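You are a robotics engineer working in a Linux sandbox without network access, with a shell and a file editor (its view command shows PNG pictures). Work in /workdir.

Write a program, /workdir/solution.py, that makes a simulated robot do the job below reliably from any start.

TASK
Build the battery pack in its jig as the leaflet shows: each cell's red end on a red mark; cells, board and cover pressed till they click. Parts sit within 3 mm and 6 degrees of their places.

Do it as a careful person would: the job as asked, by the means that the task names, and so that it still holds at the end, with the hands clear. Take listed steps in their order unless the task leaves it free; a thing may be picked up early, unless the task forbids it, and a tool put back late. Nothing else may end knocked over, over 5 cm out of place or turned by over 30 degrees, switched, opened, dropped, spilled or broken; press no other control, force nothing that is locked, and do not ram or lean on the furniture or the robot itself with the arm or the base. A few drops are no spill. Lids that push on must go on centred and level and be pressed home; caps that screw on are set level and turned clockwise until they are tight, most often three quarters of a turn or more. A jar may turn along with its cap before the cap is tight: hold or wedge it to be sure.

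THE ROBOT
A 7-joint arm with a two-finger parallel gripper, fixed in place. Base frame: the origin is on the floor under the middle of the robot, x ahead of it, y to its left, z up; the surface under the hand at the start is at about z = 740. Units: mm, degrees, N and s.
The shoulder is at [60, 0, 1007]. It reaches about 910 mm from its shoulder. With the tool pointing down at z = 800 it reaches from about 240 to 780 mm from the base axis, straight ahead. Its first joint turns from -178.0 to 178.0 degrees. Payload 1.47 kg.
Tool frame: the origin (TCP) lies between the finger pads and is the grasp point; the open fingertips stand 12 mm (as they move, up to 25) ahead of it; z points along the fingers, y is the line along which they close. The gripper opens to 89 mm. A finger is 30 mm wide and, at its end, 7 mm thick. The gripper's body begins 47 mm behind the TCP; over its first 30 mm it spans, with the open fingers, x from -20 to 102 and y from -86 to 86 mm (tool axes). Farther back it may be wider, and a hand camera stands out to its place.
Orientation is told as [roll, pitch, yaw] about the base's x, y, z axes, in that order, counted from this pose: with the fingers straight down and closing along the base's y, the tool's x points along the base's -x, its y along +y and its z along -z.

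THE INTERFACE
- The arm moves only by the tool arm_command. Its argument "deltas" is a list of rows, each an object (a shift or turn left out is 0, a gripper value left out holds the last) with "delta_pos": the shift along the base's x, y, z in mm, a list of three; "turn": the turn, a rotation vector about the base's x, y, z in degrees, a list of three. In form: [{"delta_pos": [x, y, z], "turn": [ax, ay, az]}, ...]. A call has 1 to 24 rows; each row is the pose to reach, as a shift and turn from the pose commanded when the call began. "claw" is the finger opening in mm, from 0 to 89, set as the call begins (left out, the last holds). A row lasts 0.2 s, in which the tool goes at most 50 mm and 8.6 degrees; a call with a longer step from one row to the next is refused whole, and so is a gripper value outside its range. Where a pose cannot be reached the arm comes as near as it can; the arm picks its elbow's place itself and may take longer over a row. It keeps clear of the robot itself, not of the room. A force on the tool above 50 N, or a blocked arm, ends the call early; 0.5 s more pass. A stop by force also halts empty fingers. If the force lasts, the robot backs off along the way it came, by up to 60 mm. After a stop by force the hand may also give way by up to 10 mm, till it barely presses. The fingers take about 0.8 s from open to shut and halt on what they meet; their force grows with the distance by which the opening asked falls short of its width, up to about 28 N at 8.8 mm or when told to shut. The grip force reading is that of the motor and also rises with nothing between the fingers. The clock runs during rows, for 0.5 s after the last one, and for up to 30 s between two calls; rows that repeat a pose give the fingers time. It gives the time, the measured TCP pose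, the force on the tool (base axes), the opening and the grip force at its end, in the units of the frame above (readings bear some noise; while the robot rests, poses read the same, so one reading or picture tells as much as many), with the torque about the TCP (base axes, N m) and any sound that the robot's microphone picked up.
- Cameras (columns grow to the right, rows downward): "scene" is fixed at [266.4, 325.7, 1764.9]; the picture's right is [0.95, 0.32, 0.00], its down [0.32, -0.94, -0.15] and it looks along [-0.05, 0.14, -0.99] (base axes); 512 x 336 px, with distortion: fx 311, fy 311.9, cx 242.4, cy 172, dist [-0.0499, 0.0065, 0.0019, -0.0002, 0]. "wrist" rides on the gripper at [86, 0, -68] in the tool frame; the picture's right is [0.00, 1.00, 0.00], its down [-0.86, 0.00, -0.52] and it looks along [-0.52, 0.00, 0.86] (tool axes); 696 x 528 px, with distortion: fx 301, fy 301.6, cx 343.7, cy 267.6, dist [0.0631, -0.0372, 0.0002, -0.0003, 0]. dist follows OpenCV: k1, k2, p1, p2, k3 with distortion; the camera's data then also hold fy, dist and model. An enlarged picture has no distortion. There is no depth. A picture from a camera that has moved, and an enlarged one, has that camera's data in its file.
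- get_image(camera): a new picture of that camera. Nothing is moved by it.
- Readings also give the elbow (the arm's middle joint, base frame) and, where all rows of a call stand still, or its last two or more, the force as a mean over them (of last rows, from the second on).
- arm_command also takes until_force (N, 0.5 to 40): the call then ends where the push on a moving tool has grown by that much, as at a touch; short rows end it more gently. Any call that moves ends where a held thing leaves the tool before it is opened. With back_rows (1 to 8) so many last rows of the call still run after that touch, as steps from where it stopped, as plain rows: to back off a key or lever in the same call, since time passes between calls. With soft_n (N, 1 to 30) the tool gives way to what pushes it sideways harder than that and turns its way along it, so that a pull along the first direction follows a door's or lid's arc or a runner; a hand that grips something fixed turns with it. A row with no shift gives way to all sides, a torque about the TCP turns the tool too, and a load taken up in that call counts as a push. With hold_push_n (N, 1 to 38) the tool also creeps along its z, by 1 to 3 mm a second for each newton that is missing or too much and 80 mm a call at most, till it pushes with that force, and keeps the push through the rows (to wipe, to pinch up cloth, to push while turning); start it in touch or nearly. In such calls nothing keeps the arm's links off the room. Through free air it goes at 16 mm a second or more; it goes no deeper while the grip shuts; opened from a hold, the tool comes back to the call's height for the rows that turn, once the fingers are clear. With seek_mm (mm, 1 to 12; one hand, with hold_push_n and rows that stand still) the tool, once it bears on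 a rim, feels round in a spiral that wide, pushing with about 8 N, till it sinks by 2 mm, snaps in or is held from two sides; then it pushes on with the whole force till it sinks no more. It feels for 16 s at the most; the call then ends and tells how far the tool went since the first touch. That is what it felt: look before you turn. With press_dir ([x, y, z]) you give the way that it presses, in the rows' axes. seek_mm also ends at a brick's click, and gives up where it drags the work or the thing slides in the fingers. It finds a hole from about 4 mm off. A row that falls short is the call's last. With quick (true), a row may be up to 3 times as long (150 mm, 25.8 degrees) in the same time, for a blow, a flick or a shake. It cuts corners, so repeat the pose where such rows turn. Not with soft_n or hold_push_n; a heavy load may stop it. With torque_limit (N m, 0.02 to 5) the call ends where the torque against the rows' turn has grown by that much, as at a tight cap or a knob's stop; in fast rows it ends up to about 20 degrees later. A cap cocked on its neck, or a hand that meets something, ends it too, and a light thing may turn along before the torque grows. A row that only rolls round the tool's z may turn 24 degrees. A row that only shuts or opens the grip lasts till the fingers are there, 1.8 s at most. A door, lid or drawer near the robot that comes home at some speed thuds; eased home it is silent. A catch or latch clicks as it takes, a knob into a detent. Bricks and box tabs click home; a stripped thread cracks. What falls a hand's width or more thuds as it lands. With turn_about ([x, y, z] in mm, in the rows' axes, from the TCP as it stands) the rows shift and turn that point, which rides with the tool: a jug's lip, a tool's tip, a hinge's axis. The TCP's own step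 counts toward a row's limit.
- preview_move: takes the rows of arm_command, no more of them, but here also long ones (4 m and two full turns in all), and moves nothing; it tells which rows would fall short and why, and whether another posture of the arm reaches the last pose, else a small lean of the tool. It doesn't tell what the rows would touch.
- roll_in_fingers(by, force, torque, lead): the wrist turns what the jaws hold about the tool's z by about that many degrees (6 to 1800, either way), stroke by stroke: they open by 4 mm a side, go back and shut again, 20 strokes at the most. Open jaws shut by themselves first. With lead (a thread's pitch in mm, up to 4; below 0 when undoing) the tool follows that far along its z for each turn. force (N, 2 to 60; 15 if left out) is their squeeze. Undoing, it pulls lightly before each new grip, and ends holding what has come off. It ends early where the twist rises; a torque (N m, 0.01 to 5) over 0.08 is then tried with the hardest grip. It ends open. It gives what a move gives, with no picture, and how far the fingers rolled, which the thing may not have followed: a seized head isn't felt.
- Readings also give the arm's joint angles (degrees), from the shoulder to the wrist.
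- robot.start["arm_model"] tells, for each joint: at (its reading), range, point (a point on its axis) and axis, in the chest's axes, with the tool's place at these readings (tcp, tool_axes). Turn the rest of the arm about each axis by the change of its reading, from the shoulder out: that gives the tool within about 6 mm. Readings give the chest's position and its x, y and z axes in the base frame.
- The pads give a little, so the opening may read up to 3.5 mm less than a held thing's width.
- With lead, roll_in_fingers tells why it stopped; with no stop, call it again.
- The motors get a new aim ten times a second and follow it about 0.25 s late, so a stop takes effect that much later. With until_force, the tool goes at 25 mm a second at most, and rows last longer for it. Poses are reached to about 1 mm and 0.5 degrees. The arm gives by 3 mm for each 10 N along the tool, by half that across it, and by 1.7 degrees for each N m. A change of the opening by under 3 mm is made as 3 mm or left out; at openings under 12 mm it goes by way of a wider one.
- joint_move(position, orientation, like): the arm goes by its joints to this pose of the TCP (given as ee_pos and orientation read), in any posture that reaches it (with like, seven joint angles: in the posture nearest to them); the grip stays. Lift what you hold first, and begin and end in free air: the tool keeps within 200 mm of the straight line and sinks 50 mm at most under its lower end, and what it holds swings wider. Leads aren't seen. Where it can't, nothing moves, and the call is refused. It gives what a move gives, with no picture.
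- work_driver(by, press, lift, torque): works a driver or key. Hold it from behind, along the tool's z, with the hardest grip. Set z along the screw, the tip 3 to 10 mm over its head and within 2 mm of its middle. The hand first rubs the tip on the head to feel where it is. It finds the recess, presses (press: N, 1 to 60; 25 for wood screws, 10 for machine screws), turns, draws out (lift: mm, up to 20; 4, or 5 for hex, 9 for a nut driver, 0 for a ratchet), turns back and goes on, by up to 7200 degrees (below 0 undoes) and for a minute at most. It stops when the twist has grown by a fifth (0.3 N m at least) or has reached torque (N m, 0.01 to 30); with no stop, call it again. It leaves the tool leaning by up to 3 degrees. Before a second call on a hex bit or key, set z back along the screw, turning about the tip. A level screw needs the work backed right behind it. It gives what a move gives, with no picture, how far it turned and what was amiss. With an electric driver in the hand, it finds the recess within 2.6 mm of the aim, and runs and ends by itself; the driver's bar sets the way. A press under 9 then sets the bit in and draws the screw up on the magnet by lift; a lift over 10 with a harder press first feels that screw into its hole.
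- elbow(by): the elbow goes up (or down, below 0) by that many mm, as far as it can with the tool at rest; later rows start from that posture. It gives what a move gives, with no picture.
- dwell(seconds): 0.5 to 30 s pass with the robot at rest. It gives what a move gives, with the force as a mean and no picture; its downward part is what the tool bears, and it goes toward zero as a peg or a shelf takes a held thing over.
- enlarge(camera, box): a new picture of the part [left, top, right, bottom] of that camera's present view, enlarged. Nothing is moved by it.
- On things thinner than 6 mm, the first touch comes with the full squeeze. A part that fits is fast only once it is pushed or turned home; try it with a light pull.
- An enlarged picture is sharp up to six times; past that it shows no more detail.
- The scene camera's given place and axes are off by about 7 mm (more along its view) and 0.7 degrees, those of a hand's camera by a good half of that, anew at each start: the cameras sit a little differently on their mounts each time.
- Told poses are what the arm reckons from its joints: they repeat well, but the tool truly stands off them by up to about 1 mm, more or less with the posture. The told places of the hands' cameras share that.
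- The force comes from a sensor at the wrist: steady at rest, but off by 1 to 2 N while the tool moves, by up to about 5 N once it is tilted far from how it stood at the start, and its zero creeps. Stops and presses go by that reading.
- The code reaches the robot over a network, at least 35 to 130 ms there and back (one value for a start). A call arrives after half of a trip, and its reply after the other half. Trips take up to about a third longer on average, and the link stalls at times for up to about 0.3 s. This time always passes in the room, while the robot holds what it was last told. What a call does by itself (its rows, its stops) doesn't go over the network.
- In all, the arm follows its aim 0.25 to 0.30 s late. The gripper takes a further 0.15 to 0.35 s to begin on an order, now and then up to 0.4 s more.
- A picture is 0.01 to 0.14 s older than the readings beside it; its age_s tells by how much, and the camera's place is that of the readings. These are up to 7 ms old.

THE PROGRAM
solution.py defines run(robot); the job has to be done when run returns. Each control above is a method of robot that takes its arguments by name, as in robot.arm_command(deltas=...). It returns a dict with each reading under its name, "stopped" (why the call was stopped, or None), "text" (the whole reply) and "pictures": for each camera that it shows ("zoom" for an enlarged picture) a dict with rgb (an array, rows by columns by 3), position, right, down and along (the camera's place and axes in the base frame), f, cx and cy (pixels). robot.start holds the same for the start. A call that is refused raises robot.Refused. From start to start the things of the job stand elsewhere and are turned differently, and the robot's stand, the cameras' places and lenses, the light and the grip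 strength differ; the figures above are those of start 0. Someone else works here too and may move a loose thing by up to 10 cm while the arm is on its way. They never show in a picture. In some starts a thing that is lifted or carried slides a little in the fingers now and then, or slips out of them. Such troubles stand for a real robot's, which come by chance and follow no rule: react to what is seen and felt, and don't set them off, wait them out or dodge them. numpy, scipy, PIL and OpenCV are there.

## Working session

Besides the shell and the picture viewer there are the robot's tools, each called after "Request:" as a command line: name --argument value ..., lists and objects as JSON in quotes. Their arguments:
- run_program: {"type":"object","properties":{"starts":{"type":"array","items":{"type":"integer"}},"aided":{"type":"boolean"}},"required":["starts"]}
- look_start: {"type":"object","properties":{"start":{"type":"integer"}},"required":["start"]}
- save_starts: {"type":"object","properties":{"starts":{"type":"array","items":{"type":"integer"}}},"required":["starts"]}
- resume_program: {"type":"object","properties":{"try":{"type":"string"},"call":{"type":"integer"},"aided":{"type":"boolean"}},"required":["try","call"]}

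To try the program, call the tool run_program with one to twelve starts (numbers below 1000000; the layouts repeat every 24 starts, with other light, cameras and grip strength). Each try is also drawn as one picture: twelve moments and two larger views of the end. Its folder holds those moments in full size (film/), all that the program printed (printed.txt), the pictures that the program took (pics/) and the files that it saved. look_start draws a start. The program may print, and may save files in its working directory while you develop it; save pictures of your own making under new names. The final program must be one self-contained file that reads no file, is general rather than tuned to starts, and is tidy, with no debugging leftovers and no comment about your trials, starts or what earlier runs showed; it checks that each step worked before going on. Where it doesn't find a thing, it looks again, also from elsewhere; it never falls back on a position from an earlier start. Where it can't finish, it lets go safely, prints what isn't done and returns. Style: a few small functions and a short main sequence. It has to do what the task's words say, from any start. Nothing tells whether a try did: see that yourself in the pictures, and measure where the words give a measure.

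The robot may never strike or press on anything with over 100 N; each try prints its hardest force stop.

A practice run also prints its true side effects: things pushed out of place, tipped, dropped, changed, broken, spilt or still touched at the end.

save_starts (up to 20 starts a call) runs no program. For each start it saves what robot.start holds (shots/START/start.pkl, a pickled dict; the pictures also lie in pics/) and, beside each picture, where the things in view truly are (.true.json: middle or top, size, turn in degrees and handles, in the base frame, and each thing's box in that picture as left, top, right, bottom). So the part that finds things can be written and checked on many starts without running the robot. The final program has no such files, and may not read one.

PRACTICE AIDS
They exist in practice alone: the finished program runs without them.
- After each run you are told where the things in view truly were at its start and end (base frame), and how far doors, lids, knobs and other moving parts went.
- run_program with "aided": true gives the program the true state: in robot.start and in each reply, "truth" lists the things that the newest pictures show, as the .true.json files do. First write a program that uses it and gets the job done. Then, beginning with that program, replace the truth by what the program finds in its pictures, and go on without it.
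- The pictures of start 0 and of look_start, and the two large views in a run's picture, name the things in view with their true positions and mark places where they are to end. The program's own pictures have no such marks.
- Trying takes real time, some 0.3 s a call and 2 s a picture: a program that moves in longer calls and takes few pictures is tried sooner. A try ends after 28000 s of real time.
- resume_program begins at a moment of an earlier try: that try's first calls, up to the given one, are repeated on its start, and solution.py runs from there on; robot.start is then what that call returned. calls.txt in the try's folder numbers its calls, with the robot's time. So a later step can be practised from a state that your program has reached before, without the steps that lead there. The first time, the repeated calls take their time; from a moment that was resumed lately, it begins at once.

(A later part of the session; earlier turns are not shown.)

```bash
cd /workdir && cat src/e_bench.py src/f_job.py
```

```text
# ---------------------------------------------------------------- the bench

CARRY_Z = 835.0
BARRED = 1000.0
CAMERA = shift(86.5, 0, -68) @ pose(yaw=90, lean=(0, -31, 0))
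COUNTS = {JIG: 1, SHELL_TRAY: 1, CELL_TRAY: 1, PLATE_TRAY: 1, SHELL: 1, CELL: 6, BOARD: 1, COVER: 1}
TRAYS = (SHELL_TRAY, CELL_TRAY, PLATE_TRAY)


def level(where, height):
    return pose((where[0, 3], where[1, 3], height), split(where)[1])


def covers(model, where, other, margin=(0, 0)):
    """Whether the other pose's origin lies within the thing's footprint."""
    return np.all(np.abs((inverse(where) @ other)[:2, 3]) < model.size[:2] + margin)


class Bench:
    """The arm at its bench, and what it knows of the things there."""

    def __init__(self, arm):
        self.arm, self.mount, self.mat = arm, np.eye(4), MAT
        self.frame = self.width = self.page = None
        self.things = []        # (model, pose) of all that is not in the jig
        self.built = []         # (model, pose in the shell's frame) of what is
        self.play = np.eye(4)   # the shell's pose in the jig
        self.mistaken = []      # (model, pose) that a closer look did not bear out
        self.load = None        # what is in the hand
        self.lost_at = None     # where the hand was when it last lost its load
        self.glimpses = {}      # the views in which a lost thing was found, by its model
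        self.offsets = []       # of the camera's told place from where the tool's told pose puts it
        self.surveys = 0

    def poses(self, model):
        return [where for kind, where in self.things if kind is model]

    def forget(self, model, where):
        self.things = [(kind, at) for kind, at in self.things if kind is not model or at is not where]

    def update(self, model, old, new):
        self.forget(model, old)
        self.things.append((model, new))
        return new

    @property
    def jig(self):
        if not self.poses(JIG):
            raise Trouble("the jig is not in sight")
        return self.poses(JIG)[0]

    @property
    def pack(self):
        return self.jig @ self.play

    def is_built(self, model, where):
        """Whether both ends of a thing seen there belong to parts that are already in the pack."""
        ends = [where @ shift(0.6 * side * model.size[0]) for side in SIDES]
        return all(any(kind is model and covers(model, self.pack @ seat, end, (5, 0)) for kind, seat in self.built)
                   for end in ends)

    def settled(self, model, where):
        """The pose of a thing if it lies flat on the mat or on a tray's floor."""
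        on_tray = any(kind in TRAYS and covers(kind, at, where) for kind, at in self.things)
        return level(where, BENCH_Z + 4 * on_tray - model.corners[:, 2].min())

    def doubts(self, model, where):
        return sum(kind is model and apart(at, where)[0] < 12 for kind, at in self.mistaken)

    def obstacles(self, target, radius=80):
        """Points on the tops of all but the target, near it."""
        others = [(kind, where) for kind, where in self.things if where is not target]
        others += [(kind, self.pack @ seat) for kind, seat in self.built]
        points = np.vstack([carry(where, kind.tops) for kind, where in others]
                           + [ground(level(target, BENCH_Z), (70, 70), 3).reshape(-1, 3)])
        return points[np.linalg.norm(points[:, :2] - target[:2, 3], axis=1) < radius]

    def room(self, tool, opening):
        """How far the hand's body is from the wall, the leaflet, and what stands left of the mat."""
        points = carry(tool, hull(opening))
        x, _, z = carry(inverse(self.frame), points).T
        gaps = [-x, z - 15, np.maximum(x + self.width + 15, z - 105)]
        if self.page is not None:
            x, y, z = carry(inverse(self.page), points).T
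            gaps.append(np.max([0.89 * (z / 2 - y), np.abs(x) - 230, z - 290], axis=0))
        return np.min(gaps)

    def strain(self, tool, opening):
        """0 for a pose that is easy to take, growing as it gets tight; over BARRED where it cannot be taken."""
        room, reach, last_joint = self.room(tool, opening), stretch(tool), abs(self.arm.twist_to(tool)[1])
        return (max(22 - room, 0) ** 2 / 25 + max(reach - 615, 0) ** 2 / 40 + max(last_joint - 160, 0) / 4
                + BARRED * (room < 3 or reach > 645))

    def easiest(self, tools, opening):
        """The tool's poses in the order of their strain, or else of how far the hand has to turn."""
        return sorted(tools, key=lambda tool: self.strain(tool, opening) + apart(tool, self.arm.aim)[1] / 180)

    def rise(self):
        if self.arm.aim[2, 3] < CARRY_Z - 5:
            self.arm.move(tucked(raised(self.arm.aim, CARRY_Z)), 15)

    def straighten(self):
        """Takes the hand high over the mat's middle and brings the arm back into its plain posture."""
        arm, high = self.arm, self.frame @ pose((-self.width / 2, 170, 340), -90) @ DOWNWARD
        self.rise()
        with suppress(Trouble):
            arm.move(shift(*(high - arm.aim)[:3, 3]) @ arm.aim)
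        arm.unwind(high)

    def travel(self, goal, **options):
        """Rises, then goes to the goal; by way of the mat's middle if the straight way is too tight."""
        arm, goal = self.arm, tucked(goal)
        self.rise()
        if not self.load and (arm.is_twisted() or not arm.reaches(goal)):
            self.straighten()
        opening = max(arm.opening, options.get("claw", 0))
        way = [self.room(tool, opening) for tool in [arm.aim] + arm.path(goal, 20)]
        if min(way) < min(20, way[0] - 1, way[-1] - 1) or not arm.reaches(goal):
            for via in (arm.aim.copy(), goal.copy()):
                via[:3, 3] = carry(self.frame, (-self.width / 2, 190, max(via[2, 3], CARRY_Z) - BENCH_Z))
                arm.move(via)
        elif options.get("claw", 0) > arm.opening and self.room(arm.aim, opening) < 20:
            arm.move(goal)
        arm.move(goal, settle=2, **options)

    def view(self, points):
        """A picture from the hand's camera, enlarged to hold these points."""
        camera = self.arm.tool @ CAMERA
        local = carry(inverse(camera), points)
        pixels, size = local[:, :2] / np.maximum(local[:, 2:], 1) * 301, np.array([348, 264])
        half = np.clip((np.ptp(pixels, axis=0) / 2 / size).max(), 1 / 6, 1) * size
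        middle = np.clip((pixels.max(axis=0) + pixels.min(axis=0)) / 2 + size, half, 2 * size - half)
        reply = self.arm.robot.enlarge(camera="wrist", box=[int(edge) for edge in np.r_[middle - half, middle + half]])
        picture = dict(reply["pictures"]["zoom"])
        self.offsets.append(picture["position"] - camera[:3, 3])
        picture["position"] = picture["position"] - np.mean(self.offsets, axis=0)
        cover = [carry(self.arm.tool, corners) for _, corners in fingers(self.arm.opening)]
        return View(picture, self.mount, self.mat, cover)

    def view_of(self, model, where, margin):
        low, high = model.corners.min(axis=0), model.corners.max(axis=0)
        return self.view(carry(where, box(None, *zip(low - [margin, margin, 0], high + [margin, margin, 0]))[1]))

    def take_bearings(self):
        """Finds the mat from the fixed camera, then more exactly from the hand's."""
        arm = self.arm
        self.frame, self.width = find_mat(View(arm.robot.get_image(camera="scene")["pictures"]["scene"]))
        self.straighten()
        arm.move(self.frame @ pose((-self.width / 2, 200, 380), -90, (10, 0, 0)) @ DOWNWARD, settle=2, claw=89)
        self.frame, self.width = find_mat(View(arm.robot.get_image(camera="wrist")["pictures"]["wrist"]))

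    def overviews(self):
        """Two pictures that cover the mat, from another place each time."""
        middle, views = self.frame @ shift(-self.width / 2), []
        side = (0, -70, 70)[self.surveys % 3]
        for y, z, lean, centre in ((200, 380, 10, 200), (300, 350, 22, 370)):
            self.travel(middle @ pose((side, y, z), -90, (lean, 0, 0)) @ DOWNWARD, claw=89)
            views.append(self.view(carry(middle, box(None, span(0, 365), span(centre, 230), (0,))[1])))
        if not self.surveys:
            self.mat = np.median(np.log(views[0].rgb + 4)[views[0].mat_pixels()], axis=0)
        for view in views:
            view.mat = self.mat
        self.surveys += 1
        return views

    def survey(self):
        """Finds all that is not yet in the jig, the jig itself, the trays and the leaflet."""
        views, half = self.overviews(), self.width / 2
        for _, where in search(views, LEAFLET, self.frame @ shift(-half, 480), (half, 150), (-30, 30), 4)[:1]:
            self.page = fit(views, PAGE, where, PAGE.freedom, (50, 25, 8, 4))[0]
        self.things = []
        for model, count in COUNTS.items():
            count -= sum(kind is model for kind, _ in self.built)
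            if count:
                self.things += [(model, where) for where in self.pick_out(views, model, count)]

    def expect_plates(self):
        """Takes the plates that are not yet in the pack to stand in their sockets; they are used in turn."""
        sockets = SOCKETS[sum(kind is PLATE for kind, _ in self.built):]
        self.things = [(kind, where) for kind, where in self.things if kind is not PLATE]
        self.things += [(PLATE, where @ shift(x, y, 4)) for where in self.poses(PLATE_TRAY) for x, y in sockets]

    def pick_out(self, views, model, count):
        """The likeliest poses of so many things of one kind."""
        frame, found = self.frame @ shift(-self.width / 2, 250, model.height), []
        yaws, step = ((-90, 90), 3) if model in (JIG, *TRAYS) else (None, 2)
        for score, where in search(views, model, frame, (self.width / 2 + 20, 280), yaws, step):
            if len(found) < count + 3 and not self.is_built(model, where):
                where, share = fit(views, model, where, model.freedom, (5, 3, 2))
                found.append((score + share - 0.4 * self.doubts(model, where), where))
        chosen = []
        for _, where in sorted(found, key=lambda item: -item[0]):
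            if all(apart(where, other)[0] > 14 for other in chosen):
                chosen.append(where)
        return chosen[:count]

    def fit_lost(self, views, model, guesses):
        """The best fit of a thing that has landed any way up near one of the guesses and is not yet accounted for."""
        known = self.poses(PLATE)[1:] + [self.pack @ seat for kind, seat in self.built if kind is PLATE]
        fits = [fit(views, model, guess @ turn, model.freedom, (5, 3, 2, 1))
                for guess, turn in product(guesses, model.turns)]
        fits = [(where, share - 0.1 * self.doubts(model, where)) for where, share in fits
                if not any(covers(PLATE, at, where, (4, -18)) for at in known)]
        return max(fits, key=lambda item: item[1], default=(None, 0))

    def look_down(self, spot, half):
        """A picture of the bench round a spot, in a list that is empty if the hand cannot go over it."""
        look = tucked(level(spot, BENCH_Z + 140) @ DOWNWARD)
        if self.strain(look, 89) < 30:
            with suppress(Trouble):
                self.travel(look, claw=89)
                return [self.view(carry(spot, box(None, span(0, half), span(0, half), (0,))[1]))]
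        return []

    def find_lost(self, model):
        """Looks over the mat piece by piece, from where the thing was lost outward, and confirms it from both sides."""
        lost_at = self.jig if self.lost_at is None else self.lost_at
        stagger, axis, length = self.surveys % 3 * 20, model.size.argmax(), model.size.max()
        tiles = [(self.frame @ pose((x - stagger, y - stagger, 10), yaw), yaw)
                 for x in np.arange(-70, -self.width, -130) for y in (80, 210, 340, 450) for yaw in ACROSS]
        for tile, _ in sorted(tiles, key=lambda item: apart(item[0], lost_at)[0] + item[1] / 2):
            views = self.look_down(tile, 65 + length)
            guesses = search(views, model, tile, (47 + length,) * 2, (-90, 90), 1.5)[:5] if views else []
            where, share = self.fit_lost(views, model, [guess for _, guess in guesses])
            if share > 0.6:
                spot = pose(where[:3, 3], np.degrees(np.arctan2(where[1, axis], where[0, axis])))
                views += [view for yaw in LENGTHWISE for view in self.look_down(spot @ pose(yaw=yaw), 20 + length)]
                nearby = [(0, 0, 0), (0, 0, -6), (0, 0, 6), (0.42 * length, 0, 0), (-0.42 * length, 0, 0)]
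                where, share = self.fit_lost(views, model, [spot @ pose(near, -90 * axis) for near in nearby])
                if share > 0.6:
                    self.glimpses = {model: views}
                    return where
        return None

    def locate(self, views, model, guess, lifts=(0,)):
        """The exact pose of a thing near the guess, and the share of its outlines that were found."""
        starts = [start for lift in lifts for _, start in
                  search(views, model, level(guess, BENCH_Z + model.height + lift), (22, 22), (-15, 15), 1.5)[:1]]
        fits = [fit(views, model, start, model.freedom, (5, 3, 2, 1, 0.7)) for start in [guess] + starts]
        where, share = max(fits, key=lambda item: item[1] * (not self.is_built(model, item[0])))
        flat = self.settled(model, where)
        distance, angle = apart(flat, where)
        if model is not PLATE and distance < 2.6 and angle < (10 if model is FALLEN else 3.5):
            where = fit(views, model, flat, (3, 3, 0.1, 0.01, 0.1, 3), (2, 1, 0.7))[0]
        return where, share

    def calibrate(self):
        """Finds how the hand's camera sits on its mount, from four views of the shell's marks."""
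        if not self.poses(SHELL):
            raise Trouble("the shell is not in sight")
        shell, sightings = level(self.poses(SHELL)[0], BENCH_Z + SHELL.height), []
        for yaw, height, lean in ((-90, 930, 15), (180, 850, 0), (-90, 840, 0), (0, 850, 0)):
            self.travel(level(shell, height) @ pose((21, 0, 0), yaw, (lean, 0, 0)) @ DOWNWARD)
            view = self.view_of(PRINT, shell, 14)
            for _, guess in search([view], PRINT, shell, (16, 16), (-3, 3), 1)[:1]:
                where, share = fit([view], PRINT, guess, PRINT.freedom)
                sightings += [(view, where)] * bool(share > 0.6)
        mount, _, misfit = calibrate(sightings, shell) if len(sightings) == 4 else (None, None, np.inf)
        if misfit > 0.4:
            self.mistaken.append((SHELL, self.poses(SHELL)[0]))
            raise Trouble("the views of the shell do not agree")
        self.mount = mount

    def inspect(self):
        """Measures the jig and the shell in it anew."""
        old = self.jig
        self.travel(level(old, 865) @ pose(yaw=-90) @ DOWNWARD, claw=89)
        view = self.view_of(JIG, old, 16)
        jig, share = self.locate([view], JIG.among(self.built), old)
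        if share < 0.5:
            raise Trouble("the jig is not where it was")
< truncated lines 274-331 >
... None:
        raise Trouble(f"no {model.name} is in sight and in reach")
    return choice


def examine(bench, model, where, grasp):
    """Measures a thing from two places over its grasp; the hand ends at the lower one."""
    tool, views = where @ grasp.tool, bench.glimpses.pop(model, [])
    aside = min((tucked(backed(tool, 100) @ shift(y=55 * side)) for side in SIDES),
                key=lambda look: bench.strain(look, grasp.opening) - bench.room(look, grasp.opening) / 1000)
    bench.travel(aside, claw=grasp.opening)
    views.append(bench.view_of(model, where, 22))
    bench.arm.move(tucked(backed(tool, 45)), settle=2)
    views.append(bench.view_of(model, where, 22))
    found, share = bench.locate(views, model, where, LIFTS[model])
    if share < (0.38 if model is FALLEN else 0.45) or bench.is_built(model, found):
        bench.mistaken.append((model, where))
        raise Trouble(f"the {model.name} is not where it was seen")
    return bench.update(model, where, found)


def shut(bench, model, where, grasp):
    """Shuts the fingers on a thing, which becomes the hand's load."""
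    arm = bench.arm
    arm.grip(max(grasp.width - 11, 0))
    if not -2.5 < arm.opening - grasp.width < 1.5:
        arm.grip(grasp.opening)
        raise Trouble(f"the fingers did not shut on the {model.name}")
    bench.forget(model, where)
    x, _, z = carry(inverse(arm.tool), (where @ grasp.tool)[:3, 3])
    bench.load = Load(model, where, grasp, shift(x, 0, z) @ grasp.hold)


def take(bench, model, poses, seat, failed):
    """Chooses one of the things at these poses, measures it and grips it."""
    arm = bench.arm
    where, grasp = choose(bench, model, poses, seat, failed)
    looked = where @ grasp.tool
    try:
        where = examine(bench, model, where, grasp)
        grasp = plan(bench, model, where, seat, failed, near=looked)[1] or grasp
    finally:
        failed.append(where @ grasp.tool)
    tool = where @ grasp.tool
    if max(apart(tool, looked)) > 15:
        bench.travel(backed(tool, 100), claw=grasp.opening)
    arm.move(backed(tool, 24), 15, settle=1, claw=grasp.opening)
    if arm.touch(backed(tool, -3 * (model is FALLEN)), 5) and (inverse(tool) @ arm.tool)[2, 3] < -2:
        raise Trouble(f"the fingers met something at the {model.name}")
    shut(bench, model, where, grasp)


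def check_hold(bench):
    """Corrects the load's pose in the hand where a picture shows that it has slid."""
    load, tool = bench.load, bench.arm.tool
    expected = tool @ load.hold
    view = bench.view_of(load.model, expected, 10)
    seen, share = fit([view], load.model, expected, (4, 1, 2, 0.5, 6, 0.5), (6, 4, 2, 1, 0.7))
    distance, angle = apart(seen, expected)
    if share > 0.4 and (distance > {CELL: 0, BOARD: 2.5}.get(load.model, 1.6) or angle > 3):
        load.hold = inverse(tool) @ seen


def lower(bench, goal, depth):
    """Lowers the hand from over the goal till it touches something or is so far below the goal."""
    bench.arm.move(shift(z=22) @ goal, 15)
    bench.arm.touch(shift(z=-depth) @ goal, 3, 1.5)


def let_go(bench):
    bench.arm.grip(bench.load.grasp.width + 9)
    bench.load = None
    bench.arm.move(shift(z=28) @ bench.arm.aim, 14)


def put_down(bench, where):
    model, goal = bench.load.model, where @ inverse(bench.load.hold)
    bench.travel(raised(goal, CARRY_Z))
    lower(bench, goal, 2)
    let_go(bench)
    bench.things.append((model, where))
    return where


def free_spot(bench):
    """The pose on the shell's tray that leaves the load farthest from all else and is easy to reach."""
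    model = bench.load.model

    def crowding(where):
        points = carry(inverse(where), bench.obstacles(where))
        gaps = np.abs(points[points[:, 2] > 5, :2]) - model.size[:2]
        return bench.strain(where @ inverse(bench.load.hold), 72) - gaps.max(axis=1).min(initial=25)

    spots = [level(at, BENCH_Z + 4) @ pose((x, y, 0), yaw) for at in bench.poses(SHELL_TRAY)
             for x in ((0,) if model in (SHELL, COVER) else (0, 45, -45)) for y in (44, -44) for yaw in ACROSS]
    if not spots:
        raise Trouble(f"there is no place to lay the {model.name} down")
    return min(spots, key=crowding) @ shift(z=-model.corners[:, 2].min())


def empty_hand(bench):
    """Lays down what is still in the hand."""
    load = bench.load
    if load and abs(bench.arm.opening - load.grasp.width) < 3:
        bench.straighten()
        put_down(bench, load.origin if load.model is PLATE else free_spot(bench))
    elif load:
        bench.load, bench.lost_at = None, bench.arm.tool


def fetch(bench, model, poses, seat, failed):
    """Takes one of the things; if it can only be had awkwardly, it is laid down and taken anew."""
    take(bench, model, poses, seat, failed)
    if not bench.load.grasp.direct:
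        take(bench, model, [put_down(bench, free_spot(bench))], seat, [])


def low_reach(bench, support, where):
    """How hard it is for the hand laid low to take a plate that lies there on the support."""
    tool = where @ LAID_LOW.tool
    x, y, z = carry(inverse(tool), bench.obstacles(support, 400)).T
    underside = np.interp(z, [-150, -85, -46, -44], [-48, -38, -20, -15])
    gap = np.max([z - 25, underside - x, np.abs(y) - 52 + z / 2], axis=0).min()
    return (bench.strain(tool, LAID_LOW.opening) + 1.5 * max(3 - gap, 0) ** 2 + max(240 - stretch(tool), 0) / 5
            + abs(bench.arm.twist_to(tool)[1]) / 12)


def perch(bench):
    """The pose over an edge of the jig or the cover in which a plate is best reached by the hand laid low."""
    options = [(model, at, pose(yaw=end) @ spot) for model, spots in PERCHES.items()
               for at, end, spot in product(bench.poses(model), ACROSS, spots)]
    bench.straighten()
    for model, at, spot in sorted(options, key=lambda option: low_reach(bench, option[1], option[1] @ option[2])):
        if low_reach(bench, at, at @ spot) < 100 and bench.arm.reaches(at @ spot @ LAID_LOW.tool):
            return (at if model is JIG else examine(bench, model, at, GRASPS[model][0])) @ spot
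    raise Trouble("there is no place to stand a plate up")


def stand_up(bench, fallen, failed):
    """Lays a fallen plate over an edge, takes it there with the hand laid low, and stands it on the shell's tray."""
    arm, flat = bench.arm, perch(bench)
    low = flat @ LAID_LOW.tool
    fetch(bench, FALLEN, [fallen], shift(), failed)
    where = min((flat @ pose(yaw=yaw) for yaw in ACROSS), key=lambda at: apart(at @ inverse(bench.load.hold), low)[1])
    bench.forget(FALLEN, put_down(bench, where))
    bench.rise()
    arm.move(raised(low, CARRY_Z), claw=LAID_LOW.opening)
    lower(bench, low, 0)
    shut(bench, FALLEN, flat, LAID_LOW)
    load = bench.load = Load(PLATE, None, LAID_LOW, bench.load.hold @ TOPPLED)
    load.origin = free_spot(bench)
    bench.straighten()
    return put_down(bench, load.origin)


def next_plate(bench, failed):
    """Where the next plate stands: in its socket or, if it has left that, where it was found or stood up."""
    bench.expect_plates()
    in_socket = bench.poses(PLATE)[:1]
    found = bench.find_lost(FALLEN) if any(bench.doubts(PLATE, where) for where in in_socket) else None
    if found is None:
        return in_socket

    def likeness(turns):
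        """The size of its discs tells a plate's face; its top is taken to be where the least turn puts it."""
        where = found @ pose(yaw=turns[0]) @ TOPPLED @ pose(yaw=turns[1])
        share = np.mean([fit([view], PLATE, where, (2,) * 6, (1, 0.7))[1] for view in bench.glimpses[FALLEN]])
        return share + (where[:3, 1] @ bench.jig[:3, 1] + 2 * where[2, 2]) / 50

    end, face = (pose(yaw=yaw) for yaw in max(product(ACROSS, ACROSS), key=likeness))
    return [(stand_up(bench, found @ end, failed) if abs(found[2, 0]) < 0.9 else found @ end @ TOPPLED) @ face]


def tipping_pose(bench, tipped):
    """The hand's pose, given in the board's frame, at the freest place on the mat where it can be taken."""
    points = bench.obstacles(bench.frame, 900)
    points, options = points[points[:, 2] > BENCH_Z + 5], []
    for x, y, yaw in product(range(-550, -100, 25), range(100, 420, 25), range(0, 360, 45)):
        where = bench.frame @ pose((x, y, 14), yaw)
        tool = where @ tipped
        if stretch(tool) > 330 and not any(covers(JIG, bench.jig, tool @ shift(at, 0, -50), 55) for at in (0, 90)):
            gaps = np.abs(carry(inverse(where @ pose(WAIST)), points)[:, :2]) - (79, 10)
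            twist = abs(bench.arm.twist_to(tool)[1])
            options.append((bench.strain(tool, 40) + twist / 40 - min(gaps.max(axis=1).min(), 25), tool))
    for _, tool in sorted(options, key=lambda option: option[0])[:20]:
        if bench.arm.reaches(tool):
            return tool
    raise Trouble("there is no place to turn the board over")


def tip_over(bench, tumbled, failed):
    """Brings the board a step nearer to lying face up.

    From its back it tips off the cover's edge; from its side it is leant over in the open, if the grasp allows that.
    """
    on_back = tumbled[2, 1] < -0.7
    cover = examine(bench, COVER, *choose(bench, COVER, bench.poses(COVER), shift(), [])) if on_back else None
    take(bench, TUMBLED, [tumbled], shift(), failed)
    bench.rise()
    to_tool = inverse(bench.load.hold)
    if on_back:
        spot = free_spot(bench)
        brink = min((cover @ pose(yaw=yaw) @ shift(0, 31, 21.5) for yaw in ACROSS), key=lambda at: apart(at, spot)[0])
        goal = brink @ inverse(pose(WAIST)) @ to_tool
    else:
        goal = tipping_pose(bench, pose(lean=(58 * bench.load.grasp.direct, 0, 0)) @ to_tool)
    bench.travel(raised(goal, CARRY_Z))
    lower(bench, goal, 14)
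    bench.arm.grip(50)
    bench.load, bench.lost_at = None, goal


def next_board(bench, failed):
    """Where the board lies face up; if it is not seen so, it is searched for and tipped over."""
    seen = bench.poses(BOARD)
    for _ in range(5 * all(bench.doubts(BOARD, where) for where in seen)):
        found = bench.find_lost(TUMBLED)
        if found is None:
            break
        bench.things = [(kind, where) for kind, where in bench.things if kind is not BOARD]
        if found[2, 1] > 0.7:
            return [found @ ON_EDGE]
        tip_over(bench, found, failed)
    return seen


def insert(bench, seat):
    """Lowers the load into its seat and lets go; tries a little aside where it bears on a rim."""
    load, place = bench.load, bench.pack @ seat
    rest = max(11 - seat[2, 3] - load.grasp.low, 0) if bench.built else 0
    for x, y in ASIDE:
        bench.travel(raised(place @ inverse(load.hold), CARRY_Z))
        check_hold(bench)
        lower(bench, place @ shift(x, y) @ inverse(load.hold), -rest - 0.5 if rest > 0.5 else 1.5)
        if (bench.arm.tool @ load.hold - place)[2, 3] < rest + (2.6 if load.model is BOARD else 3):
            return let_go(bench)
    raise Trouble(f"the {load.model.name} does not go into its seat")


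def press(bench, model, place, snaps):
    """Presses a seated part with the shut fingers, harder and harder, till it clicks."""
    arm = bench.arm
    goal = min((place @ pose(PRESS_SPOTS[model], yaw) @ shift(z=fingertip(0)) @ DOWNWARD for yaw in ACROSS),
               key=lambda tool: apart(tool, arm.aim)[1])
    arm.move(shift(z=12) @ goal, 15, settle=3, claw=0)
    arm.touch(shift(z=-6) @ goal, 3, 1.5)
    if abs((arm.tool - goal)[2, 3]) > 4:
        raise Trouble(f"the {model.name} does not lie in its seat")
    for force in (8, 12, 16, 20, 26, 32, 38):
        if arm.snaps == snaps:
            arm.command([{"delta_pos": [0, 0, 0]}] * 6, hold_push_n=force)
    arm.aim = arm.tool
    arm.follow([shift(z=height) @ arm.aim for height in (8, 20, 32)])
    arm.aim = arm.tool
    if arm.snaps == snaps:
        raise Trouble(f"the {model.name} did not click")


def sits(bench, model, seat):
    """Looks closely, from either end if need be, whether the part lies in its seat."""
    place = bench.pack @ seat
    shown = model.among([(kind, inverse(seat) @ at) for kind, at in bench.built[1:]])
    looks = [level(place, place[2, 3] + 85) @ pose(yaw=yaw) @ DOWNWARD for yaw in ACROSS]
    for look in bench.easiest(looks, 89):
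        bench.travel(look, claw=89)
        seen, share = fit([bench.view_of(model, place, 12)], shown, place, (2, 2, 0.5, 0.5, 2, 2), (3, 2, 1, 0.7))
        distance, angle = apart(seen, place)
        if share > (0.8 if model is PLATE else 0.37) and distance < 2.8 and angle < 5:
            return True
    return False


def candidates(bench, model, failed):
    """The poses of the parts of this kind that can be taken next."""
    finder = {PLATE: next_plate, BOARD: next_board}.get(model)
    return finder(bench, failed) if finder else bench.poses(model)


def build(bench, model, seat, tries=9):
    """Does one step of the leaflet; after any trouble it looks at the whole bench anew and goes on from there."""
    failed, snaps = [], bench.arm.snaps
    for attempt in range(tries):
        try:
            if attempt:
                empty_hand(bench)
                bench.straighten()
                bench.survey()
            bench.inspect()
            if not (failed and sits(bench, model, seat)):
                fetch(bench, model, candidates(bench, model, failed), seat, failed)
                insert(bench, seat)
            if model in PRESS_SPOTS and bench.arm.snaps == snaps:
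                press(bench, model, bench.pack @ seat, snaps)
            if not sits(bench, model, seat):
                raise Trouble(f"the {model.name} is not seen in its seat")
            bench.built.append((model, seat))
            return
        except (Trouble, bench.arm.robot.Refused) as trouble:
            print("Trouble:", trouble)
    raise Trouble(f"the {model.name} could not be put in")


def prepare(bench, tries=4):
    """Finds the mat and the things on it, and calibrates the hand's camera."""
    for _ in range(tries):
        try:
            bench.take_bearings()
            bench.survey()
            bench.calibrate()
            bench.survey()
            return
        except (Trouble, bench.arm.robot.Refused) as trouble:
            print("Trouble:", trouble)
    raise Trouble("the work place could not be made out")


def withdraw(bench):
    """Lays down what is still held, if need be right under the hand, and lifts the hand clear."""
    arm = bench.arm
    with suppress(Trouble, arm.robot.Refused):
        empty_hand(bench)
    with suppress(Trouble, arm.robot.Refused):
        if bench.load:
            arm.touch(raised(arm.aim, BENCH_Z), 3)
            let_go(bench)
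        bench.rise()


def run(robot):
    bench = Bench(Arm(robot))
    try:
        prepare(bench)
        for model, seat in STEPS:
            build(bench, model, seat)
        print("The battery pack is built.")
    except Trouble:
        withdraw(bench)
        print("Not done:", ", ".join(model.name for model, _ in STEPS[len(bench.built):]))
```

```bash
cd /workdir && tail -n 8 src/e_bench.py && sed -n 1,62p src/f_job.py && cat mk.sh mkd.sh mkf.sh && ls dev && cat dev/lp.sh
```

```text
        jig, share = self.locate([view], JIG.among(self.built), old)
        if share < 0.5:
            raise Trouble("the jig is not where it was")
        self.update(JIG, old, jig)
        if self.built:
            pack, share = fit([view], PRINT.among(self.built[1:]), self.pack, (1, 1, 0.05, 0.02, 0.02, 0.2), (1.5, 1, 0.7))
            if share > 0.4:
                self.play = inverse(jig) @ pack


# ---------------------------------------------------------------- the job

STEPS = ([(SHELL, shift())] + [(PLATE, shift(x, 0, 2.5)) for x in SLOTS] + [(CELL, shift(x, y, 11.3)) for x, y in BAYS]
         + [(BOARD, shift(z=20.5)), (COVER, shift(z=11))])
PRESS_SPOTS = {CELL: (0, 0, 9.1), BOARD: (14, 0, 13), COVER: (-20, 0, 15)}
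ASIDE = ((0, 0), (0, 0), (0.6, 0.4), (-0.6, -0.4), (0.6, -0.4), (-0.6, 0.4), (1.3, 0), (-1.3, 0), (0, 1), (0, -1))
PERCHES = {JIG: [pose((x, 43, 0), 90) for x in (0, 28, -28, 55, -55)],
           COVER: [pose((x, 25.5, 15), 90) for x in (0, 45, -45, 85, -85)] + [shift(109.5, 0, 15)]}
LIFTS = {SHELL: (0, 10), PLATE: (), FALLEN: (0, 7, 14, 20, 26), CELL: (0, 8, 18), BOARD: (0, 4, 8, 13, 30),
         TUMBLED: (), COVER: (0, 22)}


@dataclass
class Load:
    """A thing in the hand: where it came from, how it was gripped, and its pose in the tool's frame."""
    model: Model
    origin: np.ndarray
    grasp: Grasp
    hold: np.ndarray


def plan(bench, model, where, seat, failed, limit=BARRED, near=None):
    """The cost of the best grasp for a thing, and that grasp; None if none costs less than the limit."""
    points, best = bench.obstacles(where), (limit, None)
    if model is FALLEN:
        points = points[carry(inverse(where), points)[:, 2] > 2.5]
    for grasp in sorted(GRASPS[model], key=lambda grasp: grasp.cost):
        if grasp.cost >= best[0]:
            break
        tool = where @ grasp.tool
        cost = grasp.cost + 40 * bench.doubts(model, where)
        cost += 0 if near is None else min(apart(tool, near)[1] / 15, 1.5)
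        cost += sum(5 * np.exp(-sum(apart(tool, other)) / 8) for other in failed)
        cost += 1.5 * max(3 - grasp.clearance(carry(inverse(tool), points)), 0) ** 2
        if cost < best[0]:
            cost += max(bench.strain(at, grasp.opening) for at in (tool, backed(tool, 24), tucked(backed(tool, 100))))
        if cost < best[0] and grasp.direct:
            cost += min(6, bench.strain(bench.pack @ seat @ inverse(grasp.hold), grasp.width + 9))
        if cost < best[0]:
            best = cost, grasp
    return best


def choose(bench, model, poses, seat, failed):
    """The pose of the thing that is easiest to take, and the grasp for it."""
    limit, choice = BARRED, None
    for where in poses:
        cost, grasp = plan(bench, model, where, seat, failed, limit)
        if grasp:
            limit, choice = cost, (where, grasp)
    if choice is None:
        raise Trouble(f"no {model.name} is in sight and in reach")
    return choice


def examine(bench, model, where, grasp):
    """Measures a thing from two places over its grasp; the hand ends at the lower one."""
    tool, views = where @ grasp.tool, bench.glimpses.pop(model, [])
    aside = min((tucked(backed(tool, 100) @ shift(y=55 * side)) for side in SIDES),
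                key=lambda look: bench.strain(look, grasp.opening) - bench.room(look, grasp.opening) / 1000)
#!/bin/sh
cd /workdir && cat src/*.py dev/wrap.py > solution.py && python -c "import solution"
#!/bin/sh
# usage: mkd.sh when steps seed
cd /workdir && cat src/*.py dev/wrap.py dev/drop2.py > solution.py && echo "WHEN, SEED = $1, $3; STEPS = [STEPS[k] for k in $2]" >> solution.py && python -c "import solution"
#!/bin/sh
cd /workdir && cat src/*.py dev/wrap.py dev/flip.py > solution.py && echo "SEED = $1" >> solution.py && python -c "import solution"
base.py
base2.py
bench.py
cal.pkl
cal1.py
collect.py
data.py
dd.py
drop.py
drop2.py
ed.py
faces.py
flip.py
g2.pkl
grid.py
h0.npy
holds.py
lb.sh
leaf.py
lg.sh
lp.sh
ov.py
probe.py
rec.py
showlog.py
sum.py
t17.py
t18.py
t18b.py
t18c.py
t30.py
t31.py
t40.py
t41.py
t42.py
t_bar.py
t_cal.py
t_cell.py
t_cls.py
t_face.py
t_face2.py
t_fall.py
t_fall2.py
t_fall3.py
t_feas.py
t_flip.py
t_g.py
t_g2.py
t_lay.py
t_lay2.py
t_near.py
t_perch.py
t_perch2.py
t_perch3.py
t_plan.py
t_res.py
t_show.py
t_sit.py
t_sit2.py
t_sit3.py
t_sit4.py
t_spine.py
t_sur.py
t_updown.py
t_updown2.py
t_updown3.py
t_updown4.py
t_updown5.py
t_updown6.py
t_updown7.py
t_updown8.py
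t_y.py
t_y2.py
t_y3.py
topple.py
truths.py
unw.py
wrap.py
#!/bin/sh
# lp.sh dir [from-call] : recovery-only lines
grep -E "Trouble|find_lost|perch|fallen|locate contact|took contact|Not done" /workdir/runs/$1/log.txt | awk -v n=${2:-0} '{k=substr($2,2)+0; if(k>=n) print}' | sed -E 's/ F \[.*//; s/^ *[0-9]+ //; s/ +/ /g; s/>>> Trouble:/!!/; s/ moved.*//; s/ dev \[[^]]*\]//; s/contact plate/P/; s/fallen plate/F/; s/array//; s/a move was stopped: stopped in row [0-9]+: //; s/; the commanded.*//' | cut -c1-120 | head -${3:-60}
```

```bash
cd /workdir && dev/lp.sh 053_start10 0 80; dev/lp.sh 053_start13 0 40
```

```text
#73 locate P share 0.98 [-247.2 347.5 3.6 -0. -0. -0.7]
#76 took P w 51.2 cost 1.2 direct [ 1.2 -0. 32.2 0. 8. 180. ] room 53 stretch 544
#81 !! TEST DROP at 1.00
#112 locate P share 0.00 [-247.9 348. 4.2 0. -0. -0.7]
#112 !! the P is not where it was seen
#150 find_lost (([-598.5, 315.7, 8.1, 10.2, -17.6, -90.3]), [-0.18, 0.3, 0.94])
#153 perch [-477. 303.5 11.7 0. -0. -77.7]
#159 locate F share 0.84 [-598.6 316.1 8.4 5.4 -17.4 88.9]
#162 took F w 17.2 cost 9.0 STAGE [-0. -3.7 27.6 20. -0. 90. ] room 40 stretch 359
#176 locate F share 0.56 [-522. 153. 3.9 -0. -0. -177.1]
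#179 took F w 51.2 cost 0.9 direct [ 6. 0. 21.3 0. 0. 0. ] room 59 stretch 228
#191 took F w 51.2 cost 12.6 direct [22.4 0. 14.2 0. 66. 0. ] room 10 stretch 250
#207 locate P share 0.90 [-522.1 152.6 4.1 0. -0.9 0.9]
#210 took P w 51.2 cost 0.0 direct [ 0. 0. 30.3 0. 0. 180. ] room 66 stretch 226
#233 locate P share 1.00 [-205.7 346.6 4. 0. 0.6 -0.7]
#236 took P w 51.2 cost 0.0 direct [ 0. 0. 30.3 0. 0. 0. ] room 66 stretch 548
#241 !! TEST DROP at 0.33
#271 locate P share 0.00 [-204.7 347.3 4. -0. 0.1 -0.7]
#271 !! the P is not where it was seen
#330 find_lost (([-324.7, 368.7, 11.8, -2.9, 26.4, 98. ]), [0.01, 0.45, 0.89])
#333 perch [-477.1 303.4 11.8 0. 0. -77.7]
#339 locate F share 0.87 [-324.7 368.7 11.7 -2.7 26.5 97.9]
#342 took F w 17.2 cost 6.0 STAGE [ 0. 0. 24. 0. 0. -90.] room 51 stretch 579
#356 locate F share 0.75 [-523.6 153.1 3.9 0. -0. 0.5]
#359 took F w 51.2 cost 0.9 direct [ 6. 0. 21.3 0. 0. 0. ] room 59 stretch 230
#360 !! the force on the tool passed its limit at 50 N (the readings are from after the stop)
#361 !! the held thing left the tool
#401 find_lost (([-523.6, 160.1, 4.6, -0. , -14.5, 0.5]), [0.25, -0.0, 0.97])
#404 perch [-477.3 303.4 11.8 0. -0. -77.7]
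#410 locate F share 0.75 [-523.6 160.1 4.6 0. -14.2 0.5]
#413 took F w 50.8 cost 11.9 STAGE [ 8.8 0. 25.1 0. 20. 0. ] room 58 stretch 242
#427 locate F share 0.78 [-523. 153.9 3.9 0. -0. 0.8]
#430 took F w 51.2 cost 2.4 direct [ 6. 0. 21.3 0. 0. 0. ] room 58 stretch 231
#443 !! the fingers did not shut on the F
#504 find_lost (([-475. , 309.9, 12.7, 9.1, 2. , -77. ]), [-0.16, 0.0, 0.99])
#507 perch [-477.2 303.5 11.6 0. -0. -77.7]
#514 locate F share 0.71 [-475. 309.8 12.6 -8. -2.1 103.1]
#523 took F w 51.2 cost 15.6 STAGE [-10.9 0. 25.3 -0. -45. 180. ] room 49 stretch 276
#541 locate F share 0.57 [-522.5 154.1 4.9 -0.6 -10.4 -178.4]
#544 took F w 50.5 cost 9.9 STAGE [-3. 0. 21.3 0. 0. 0. ] room 57 stretch 225
#547 !! the held thing left the tool
#591 find_lost (([-577.1, 220.6, -0.3, 6.1, 1.2, -78.2]), [-0.11, 0.0, 0.99])
#594 perch [-477.1 303.3 11.8 0. 0. -77.7]
#600 locate F share 0.92 [-577.1 220.6 -0.1 0. 0. -78.3]
#603 took F w 51.2 cost 8.4 STAGE [-3. 0. 21.3 0. 0. 0. ] room 25 stretch 292
#617 locate F share 0.92 [-524.4 154.2 3.9 -0. 0. 1.1]
#620 took F w 51.2 cost 2.4 direct [ 6. 0. 21.3 0. 0. 0. ] room 57 stretch 231
#632 took F w 51.2 cost 12.6 direct [22.4 0. 14.2 0. 66. 0. ] room 11 stretch 249
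#648 locate P share 1.00 [-523.9 153.6 4.1 -0. -0.5 0.4]
#651 took P w 51.2 cost 0.0 direct [ 0. 0. 30.3 0. 0. 180. ] room 66 stretch 230
#674 locate P share 0.97 [-163.7 346. 4.2 0. 0.6 -0.7]
#677 took P w 51.2 cost 0.0 direct [ 0. 0. 30.3 0. 0. 0. ] room 66 stretch 574
#682 !! TEST DROP at 0.08
#713 locate P share 0.00 [-163.4 346.7 4.1 0. 0. -0.7]
#713 !! the P is not where it was seen
#754 find_lost (([-236.7, 352.7, 7.6, 0.1, 27.6, -0.4]), [-0.46, -0.0, 0.89])
#757 perch [-477.3 303.3 11.7 0. -0. -77.7]
#763 locate F share 0.92 [-236.7 352.8 7.5 0.1 26.9 179.6]
#766 took F w 51.2 cost 11.9 STAGE [ 8.8 0. 25.1 0. 20. 0. ] room 51 stretch 553
#783 locate F share 0.95 [-521.8 153.2 3.9 -0. 0. 0.9]
#786 took F w 51.2 cost 0.9 direct [ 6. 0. 21.3 0. 0. 0. ] room 59 stretch 231
#798 took F w 51.2 cost 12.6 direct [22.4 0. 14.2 0. 66. 0. ] room 11 stretch 249
#815 locate P share 1.00 [-522. 153.2 3.9 -0. 0.9 1. ]
#818 took P w 51.2 cost 0.0 direct [ 0. 0. 30.3 0. 0. 0. ] room 55 stretch 231
#841 locate P share 0.99 [-121.6 345.4 4.1 0. 0. -0.6]
#844 took P w 51.2 cost 0.0 direct [ 0. 0. 30.3 0. 0. 0. ] room 67 stretch 600
#79 locate P share 0.96 [-250.1 350.6 4.2 0. 0.8 0.1]
#82 took P w 51.1 cost 0.0 direct [ 0. 0. 30.3 0. 0. 0. ] room 41 stretch 456
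#87 !! TEST DROP at 0.31
#117 locate P share 0.00 [-250.1 351.4 4.2 0. -0. 0.2]
#117 !! the P is not where it was seen
#156 find_lost (([-398. , 379.6, 1.4, -0.2, 4.5, 1.6]), [-0.08, -0.0, 1.0])
#165 perch [-554. 108.2 19. -0. 0.1 94.8]
#174 locate F share 0.69 [-397.4 379.8 -0.1 0. -0. -177.9]
#176 !! the fingers met something at the F
#219 find_lost (([-397.8, 379.6, 1.1, -0. , 5.3, 1.6]), [-0.09, 0.0, 1.0])
#228 perch [-397.9 95.6 18.9 -0. 0. 4.8]
#237 locate F share 0.63 [-397.4 379.6 -0.1 0. 0. -178.5]
#239 !! the fingers met something at the F
#280 find_lost (([-397.8, 379.5, 0.9, -0.7, 5.4, 1.4]), [-0.09, -0.01, 1.0])
#289 perch [-398. 95.6 18.9 -0. 0.1 4.8]
#298 locate F share 0.67 [-397.6 379.7 -0.1 0. -0. -178.4]
#306 !! the fingers met something at the F
#347 find_lost (([-398. , 379.5, 1.1, -0.2, 4.4, 1.5]), [-0.08, -0.0, 1.0])
#356 perch [-554. 108.2 19. -0. 0.1 94.7]
#365 locate F share 0.68 [-397.6 379.7 -0.1 0. -0. -178.4]
#372 took F w 17.2 cost 9.0 STAGE [ 0. 3.7 27.6 -20. 0. 90. ] room 40 stretch 369
#386 locate F share 0.58 [-514.9 173.7 3.9 0. -0. -174.6]
#389 took F w 51.1 cost 2.4 direct [ 6. 0. 21.3 0. 0. 0. ] room 59 stretch 253
#403 took F w 51.1 cost 12.6 direct [22.4 0. 14.2 0. 66. 0. ] room 19 stretch 487
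```

```bash
cd /workdir && grep -E "#(35[5-9]|36[01]|17[7-9]|18[01]|54[2-7]) " runs/053_start10/log.txt | cut -c1-260; echo; grep -E "#(17[3-7]|23[6-9]|30[3-6]) " runs/053_start13/log.txt | cut -c1-260; cat dev/wrap.py | head -80
```

```text
  218 #178   touch True tool-goal [ 0.2 -0.2  2.1] z 764.4 F [ 0.3 -0.2  0.4]
  219 #179   took fallen plate w 51.2 cost 0.9 direct [ 6.   0.  21.3  0.   0.   0. ] dev [-0.6  0.   1.6] room 59 stretch 228 F [-3.8 -0.2 10.1] J[-31, -5, 20, 163, 4, 22, 73] el 10
  448 #356   locate fallen plate share 0.75 [-523.6  153.1    3.9    0.    -0.     0.5] moved [ 0.2  0.   0.  -0.  -0.  -0.3]
  453 #358   touch True tool-goal [ 0.7 -0.2  2.1] z 764.4 F [ 0.  -0.4  1.1]
  454 #359   took fallen plate w 51.2 cost 0.9 direct [ 6.   0.  21.3  0.   0.   0. ] dev [0.7 0.  1.6] room 59 stretch 230 F [-0.8 -1.9  5. ] J[2, -4, -16, 162, -3, 22, -102] el -7
  454 #360    HEARD/STOP None stopped in row 2: the force on the tool passed its limit at 50 N (the readings are from after the stop); the commanded pose is now the measured one [-0.3  0.1  6.1] [1.6, -4.8, -16.0, 162.3, -2.8, 22.2, -102.2]
  455 #360 >>> Trouble: a move was stopped: stopped in row 2: the force on the tool passed its limit at 50 N (the readings are from after the stop); the commanded pose is now the measured one
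  455 #361    HEARD/STOP None stopped in row 1: the held thing left the tool; the commanded pose is now the measured one [-0.1 -0.9  2. ] [1.5, -5.2, -15.9, 162.4, -3.2, 22.6, -101.9]
  456 #361 >>> Trouble: a move was stopped: stopped in row 1: the held thing left the tool; the commanded pose is now the measured one
  720 #543   touch True tool-goal [1.1 0.4 4.2] z 767.6 F [0.  0.4 3.5]
  722 #544   took fallen plate w 50.5 cost 9.9 STAGE [-3.   0.  21.3  0.   0.   0. ] dev [-0.7  0.   3. ] room 57 stretch 225 F [0.2 0.5 7.8] J[-42, -6, 34, 163, -20, 22, 98] el 14
  723 #547    HEARD/STOP None stopped in row 8: the held thing left the tool; the commanded pose is now the measured one [0.  0.1 0.9] [-29.3, -3.2, 18.2, 145.0, -6.7, 37.6, 30.3]
  725 #547 >>> Trouble: a move was stopped: stopped in row 8: the held thing left the tool; the commanded pose is now the measured one

  196 #174   locate fallen plate share 0.69 [-397.4  379.8   -0.1    0.    -0.  -177.9] moved [-0.7 -0.2 -1.5 -0.   4.5  0.5]
  201 #176   touch True tool-goal [ 0.4 -0.1  6.6] z 764.8 F [ 0.3 -0.2  1.1]
  201 #176 >>> Trouble: the fingers met something at the fallen plate
  274 #237   locate fallen plate share 0.63 [-397.4  379.6   -0.1    0.     0.  -178.5] moved [-0.5 -0.  -1.1  0.1  5.3 -0.1]
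  279 #239   touch True tool-goal [-0.2  0.1  6.7] z 765.0 F [ 0.2 -0.2  1.2]
  279 #239 >>> Trouble: the fingers met something at the fallen plate
  370 #306   touch True tool-goal [ 0.5 -0.3  6.5] z 764.8 F [-0.3 -0.1  1. ]
  370 #306 >>> Trouble: the fingers met something at the fallen plate


# ================= DEV WRAPPER
import time as _time, pickle as _pickle
np.set_printoptions(precision=1, suppress=True, linewidth=200)
_B = {}
def _e(a, b):
    d = inverse(b) @ a; p, y, l = split(d); return np.r_[p, l[:2], y]
def _bp(w):
    p, y, l = split(inverse(_B['b'].frame) @ w); return np.r_[p, l[:2], y]
def _j(b):
    e = np.array(b.arm.reading['elbow']); w = carry(b.arm.tool, (0, 0, -247)); n = np.cross(UP, w - SHOULDER); n /= np.linalg.norm(n)
    return 'J%s el %.0f' % (np.round(b.arm.reading['joint angles']).astype(int).tolist(), (e - SHOULDER) @ n)
def _log(*a):
    _print('%5.0f #%d' % (_B['b'].arm.reading['t'], _B['n']), *a, file=_F, flush=True)
_print = print
_F = None
def print(*a):
    _print(*a); _log('>>>', *a)
_init = Bench.__init__
def _i(self, arm):
    _init(self, arm); _B['b'] = self; _B['n'] = 0; _B['rec'] = []
    class R:
        Refused = arm.robot.Refused
        def __init__(s, r): s.r = r; s.start = r.start
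        def __getattr__(s, k):
            f = getattr(s.r, k)
            def g(**kw):
                _B['n'] += 1
                out = f(**kw)
                if out.get('heard') or (out.get('stopped') and 'until_force' not in kw): _log('   HEARD/STOP', out.get('heard'), out.get('stopped'), np.array(out.get('force')), out.get('joint angles'))
                _B.setdefault('J', []).append((_B['n'], k, out.get('joint angles'), out.get('elbow'), out.get('ee_pos')))
                return out
            return g
    arm.robot = R(arm.robot)
Bench.__init__ = _i
_fit = fit
def fit(views, model, guess, freedom, reaches=(4, 2, 1, 0.7)):
    r = _fit(views, model, guess, freedom, reaches); _B['fit'] = (r[1], _e(r[0], guess)); return r
def _wrap(name, after, owner=None):
    f = getattr(owner, name) if owner else globals()[name]
    def g(*a, **k):
        r = f(*a, **k); after(r, *a, **k); return r
    setattr(owner, name, g) if owner else globals().__setitem__(name, g)
_wrap('survey', lambda r, b: _log('survey', ' | '.join('%s %s' % (m.name, np.round(_bp(w)[[0, 1, 2, 5]]).astype(int)) for m, w in b.things if m is not PLATE)), Bench)
_wrap('calibrate', lambda r, b: _log('mount', _e(b.mount, np.eye(4)), 'bias', np.mean(b.offsets, axis=0)), Bench)
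_wrap('locate', lambda r, b, v, m, g, *a: _log('  locate', m.name, 'share %.2f' % r[1], _bp(r[0]), 'moved', _e(r[0], g)) if m.name != 'jig' or r[1] < .7 or apart(r[0], g)[0] > .6 else 0, Bench)
_wrap('inspect', lambda r, b: _log('  inspect play', np.round(_e(b.play, np.eye(4))[[0, 1, 5]], 2).tolist(), 'share %.2f' % _B['fit'][0], _j(b)), Bench)
_wrap('shut', lambda r, b, m, w, g: _log('  took', m.name, 'w %.1f' % b.arm.opening, 'cost %.1f' % g.cost, 'direct' if g.direct else 'STAGE', _e(g.tool @ DOWNWARD, np.eye(4)), 'dev', (b.load.hold - g.hold)[:3, 3], 'room %.0f stretch %.0f' % (b.room(b.arm.tool, g.opening), stretch(b.arm.tool)), 'F', np.array(b.arm.reading['force']), _j(b)))
_wrap('check_hold', lambda r, b: _log('  hold', b.load.model.name, 'share %.2f' % _B['fit'][0], _B['fit'][1], 'w %.1f' % b.arm.opening, 'SLID' if max(abs(_B['fit'][1][[0, 2, 4]]) - [2, 2, 3]) > 0 else ''))
_wrap('find_lost', lambda r, b, m: _log('  find_lost', None if r is None else (_bp(r), np.round(r[2, :3], 2).tolist())), Bench)
_wrap('straighten', lambda r, b: _log('  straighten', _j(b)), Bench)
_wrap('reaches', lambda r, a, g: r or _log('  NOREACH', _bp(g @ DOWNWARD), _j(_B['b'])), Arm)
_wrap('tip_over', lambda r, b, *a: _log('  tipped', _bp(b.lost_at)))
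_wrap('perch', lambda r, b: _log('  perch', _bp(r)))
_wrap('touch', lambda r, a, g, *k: _log('  touch', r, 'tool-goal', a.tool[:3, 3] - g[:3, 3], 'z %.1f' % a.tool[2, 3], 'F', np.array(a.reading['force'])) if r or len(k) > 1 else 0, Arm)
_wrap('sits', lambda r, b, m, s: _log('sits', r, m.name, 'share %.2f' % _B['fit'][0], _B['fit'][1]))

_view = Bench.view
def _v(self, points):
    v = _view(self, points); v.k = _B['k'] = _B.get('k', -1) + 1
    v.meta = (v.k, self.mount, self.mat, self.arm.tool, self.arm.opening, np.mean(self.offsets, axis=0)); return v
Bench.view = _v
_fit2 = fit
def fit(views, model, guess, freedom, reaches=(4, 2, 1, 0.7)):
    r = _fit2(views, model, guess, freedom, reaches)
    import sys
    _B['rec'].append(dict(by=sys._getframe(1).f_code.co_name, n=_B['n'], views=[v.meta for v in views], name=model.name, guess=guess, freedom=freedom, reaches=reaches, result=r, built=[(m.name, s) for m, s in _B['b'].built])); return r
_run = run
def run(robot):
    global _F
    _F = open('log.txt', 'w')
    try: _run(robot)
    finally: _pickle.dump((_B['rec'], _B['b'].frame, _B['b'].width), open('rec.pkl', 'wb')); _pickle.dump(_B['J'], open('joints.pkl', 'wb'))
```

```bash
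cd /workdir && grep -E "survey" runs/053_start13/log.txt | head -3 | cut -c1-400; sed -n 170,178p runs/053_start13/calls.txt | cut -c1-250; ls runs/053_start13 runs/053_start13/film; cd dev; python ov.py 2 053_start13:174:fallen 2>&1 | tail -3; cat ov.py
```

```text
   11 #13 survey jig [-433  296   12    0] | shell tray [-512  134    0    5] | cell tray [-245  137    0    2] | plate tray [-186  325    0    0] | shell [-514  180   10    5] | cell [-172  114   13 -156] | cell [-196  191   15 -178] | cell [-294  136   15 -177] | cell [ -50  275   11 -158] | cell [-51 331  11 -21] | cell [ -96   54   11 -163] | board [-78 160   1 -85] | cover [-507   92    8    
   35 #37 survey jig [-432  291   12    0] | shell tray [-511  130    0    5] | cell tray [-244  132    0    2] | plate tray [-186  319    0    0] | shell [-514  174    4    5] | cell [-293  131   11 -177] | cell [-171  109   12 -156] | cell [-195  186   11 -178] | cell [-50 326   9 -21] | cell [ -49  270   10 -157] | cell [ -97   48   11 -164] | board [-78 154   1 -85] | cover [-507   86    4    
  104 #97 survey jig [-432  291   12    0] | shell tray [-512  129    0    5] | cell tray [-245  131    0    2] | plate tray [-187  319    0    0] | cell [ -95   49   10 -162] | cell [-171  109   13 -156] | cell [-195  186   13 -177] | cell [ -49  269   10 -158] | cell [-50 326   9 -21] | cell [-294  130   12 -177] | board [-77 154   0 -85] | cover [-507   86    3    5]
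170 191.5 s preview_move
171 195.0 s arm_command
172 195.0 s enlarge
173 196.5 s arm_command
174 196.5 s enlarge
175 198.5 s arm_command
176 201.2 s arm_command
177 202.8 s arm_command
178 206.1 s arm_command
runs/053_start13:
calls.txt
film
film.png
joints.pkl
log.txt
pics
printed.txt
rec.pkl
solution.py

runs/053_start13/film:
00_0s.png
01_22s.png
02_47s.png
03_69s.png
04_96s.png
05_122s.png
06_171s.png
07_218s.png
08_273s.png
09_338s.png
10_423s.png
11_513s.png
from rec import *
ims=[]
for a in sys.argv[2:]:
    run,n,name=a.split(':'); rec,view,frame,width=load(run)
    rs=[r for r in rec if r['n']==int(n) and r['name'].startswith(name) and r['by']!='pick_out']
    ims+=overlay(max(rs,key=lambda r:r['result'][1]),view)
mont(ims,'/workdir/pics/a.png',int(sys.argv[1]),2.1/int(sys.argv[1]))
```

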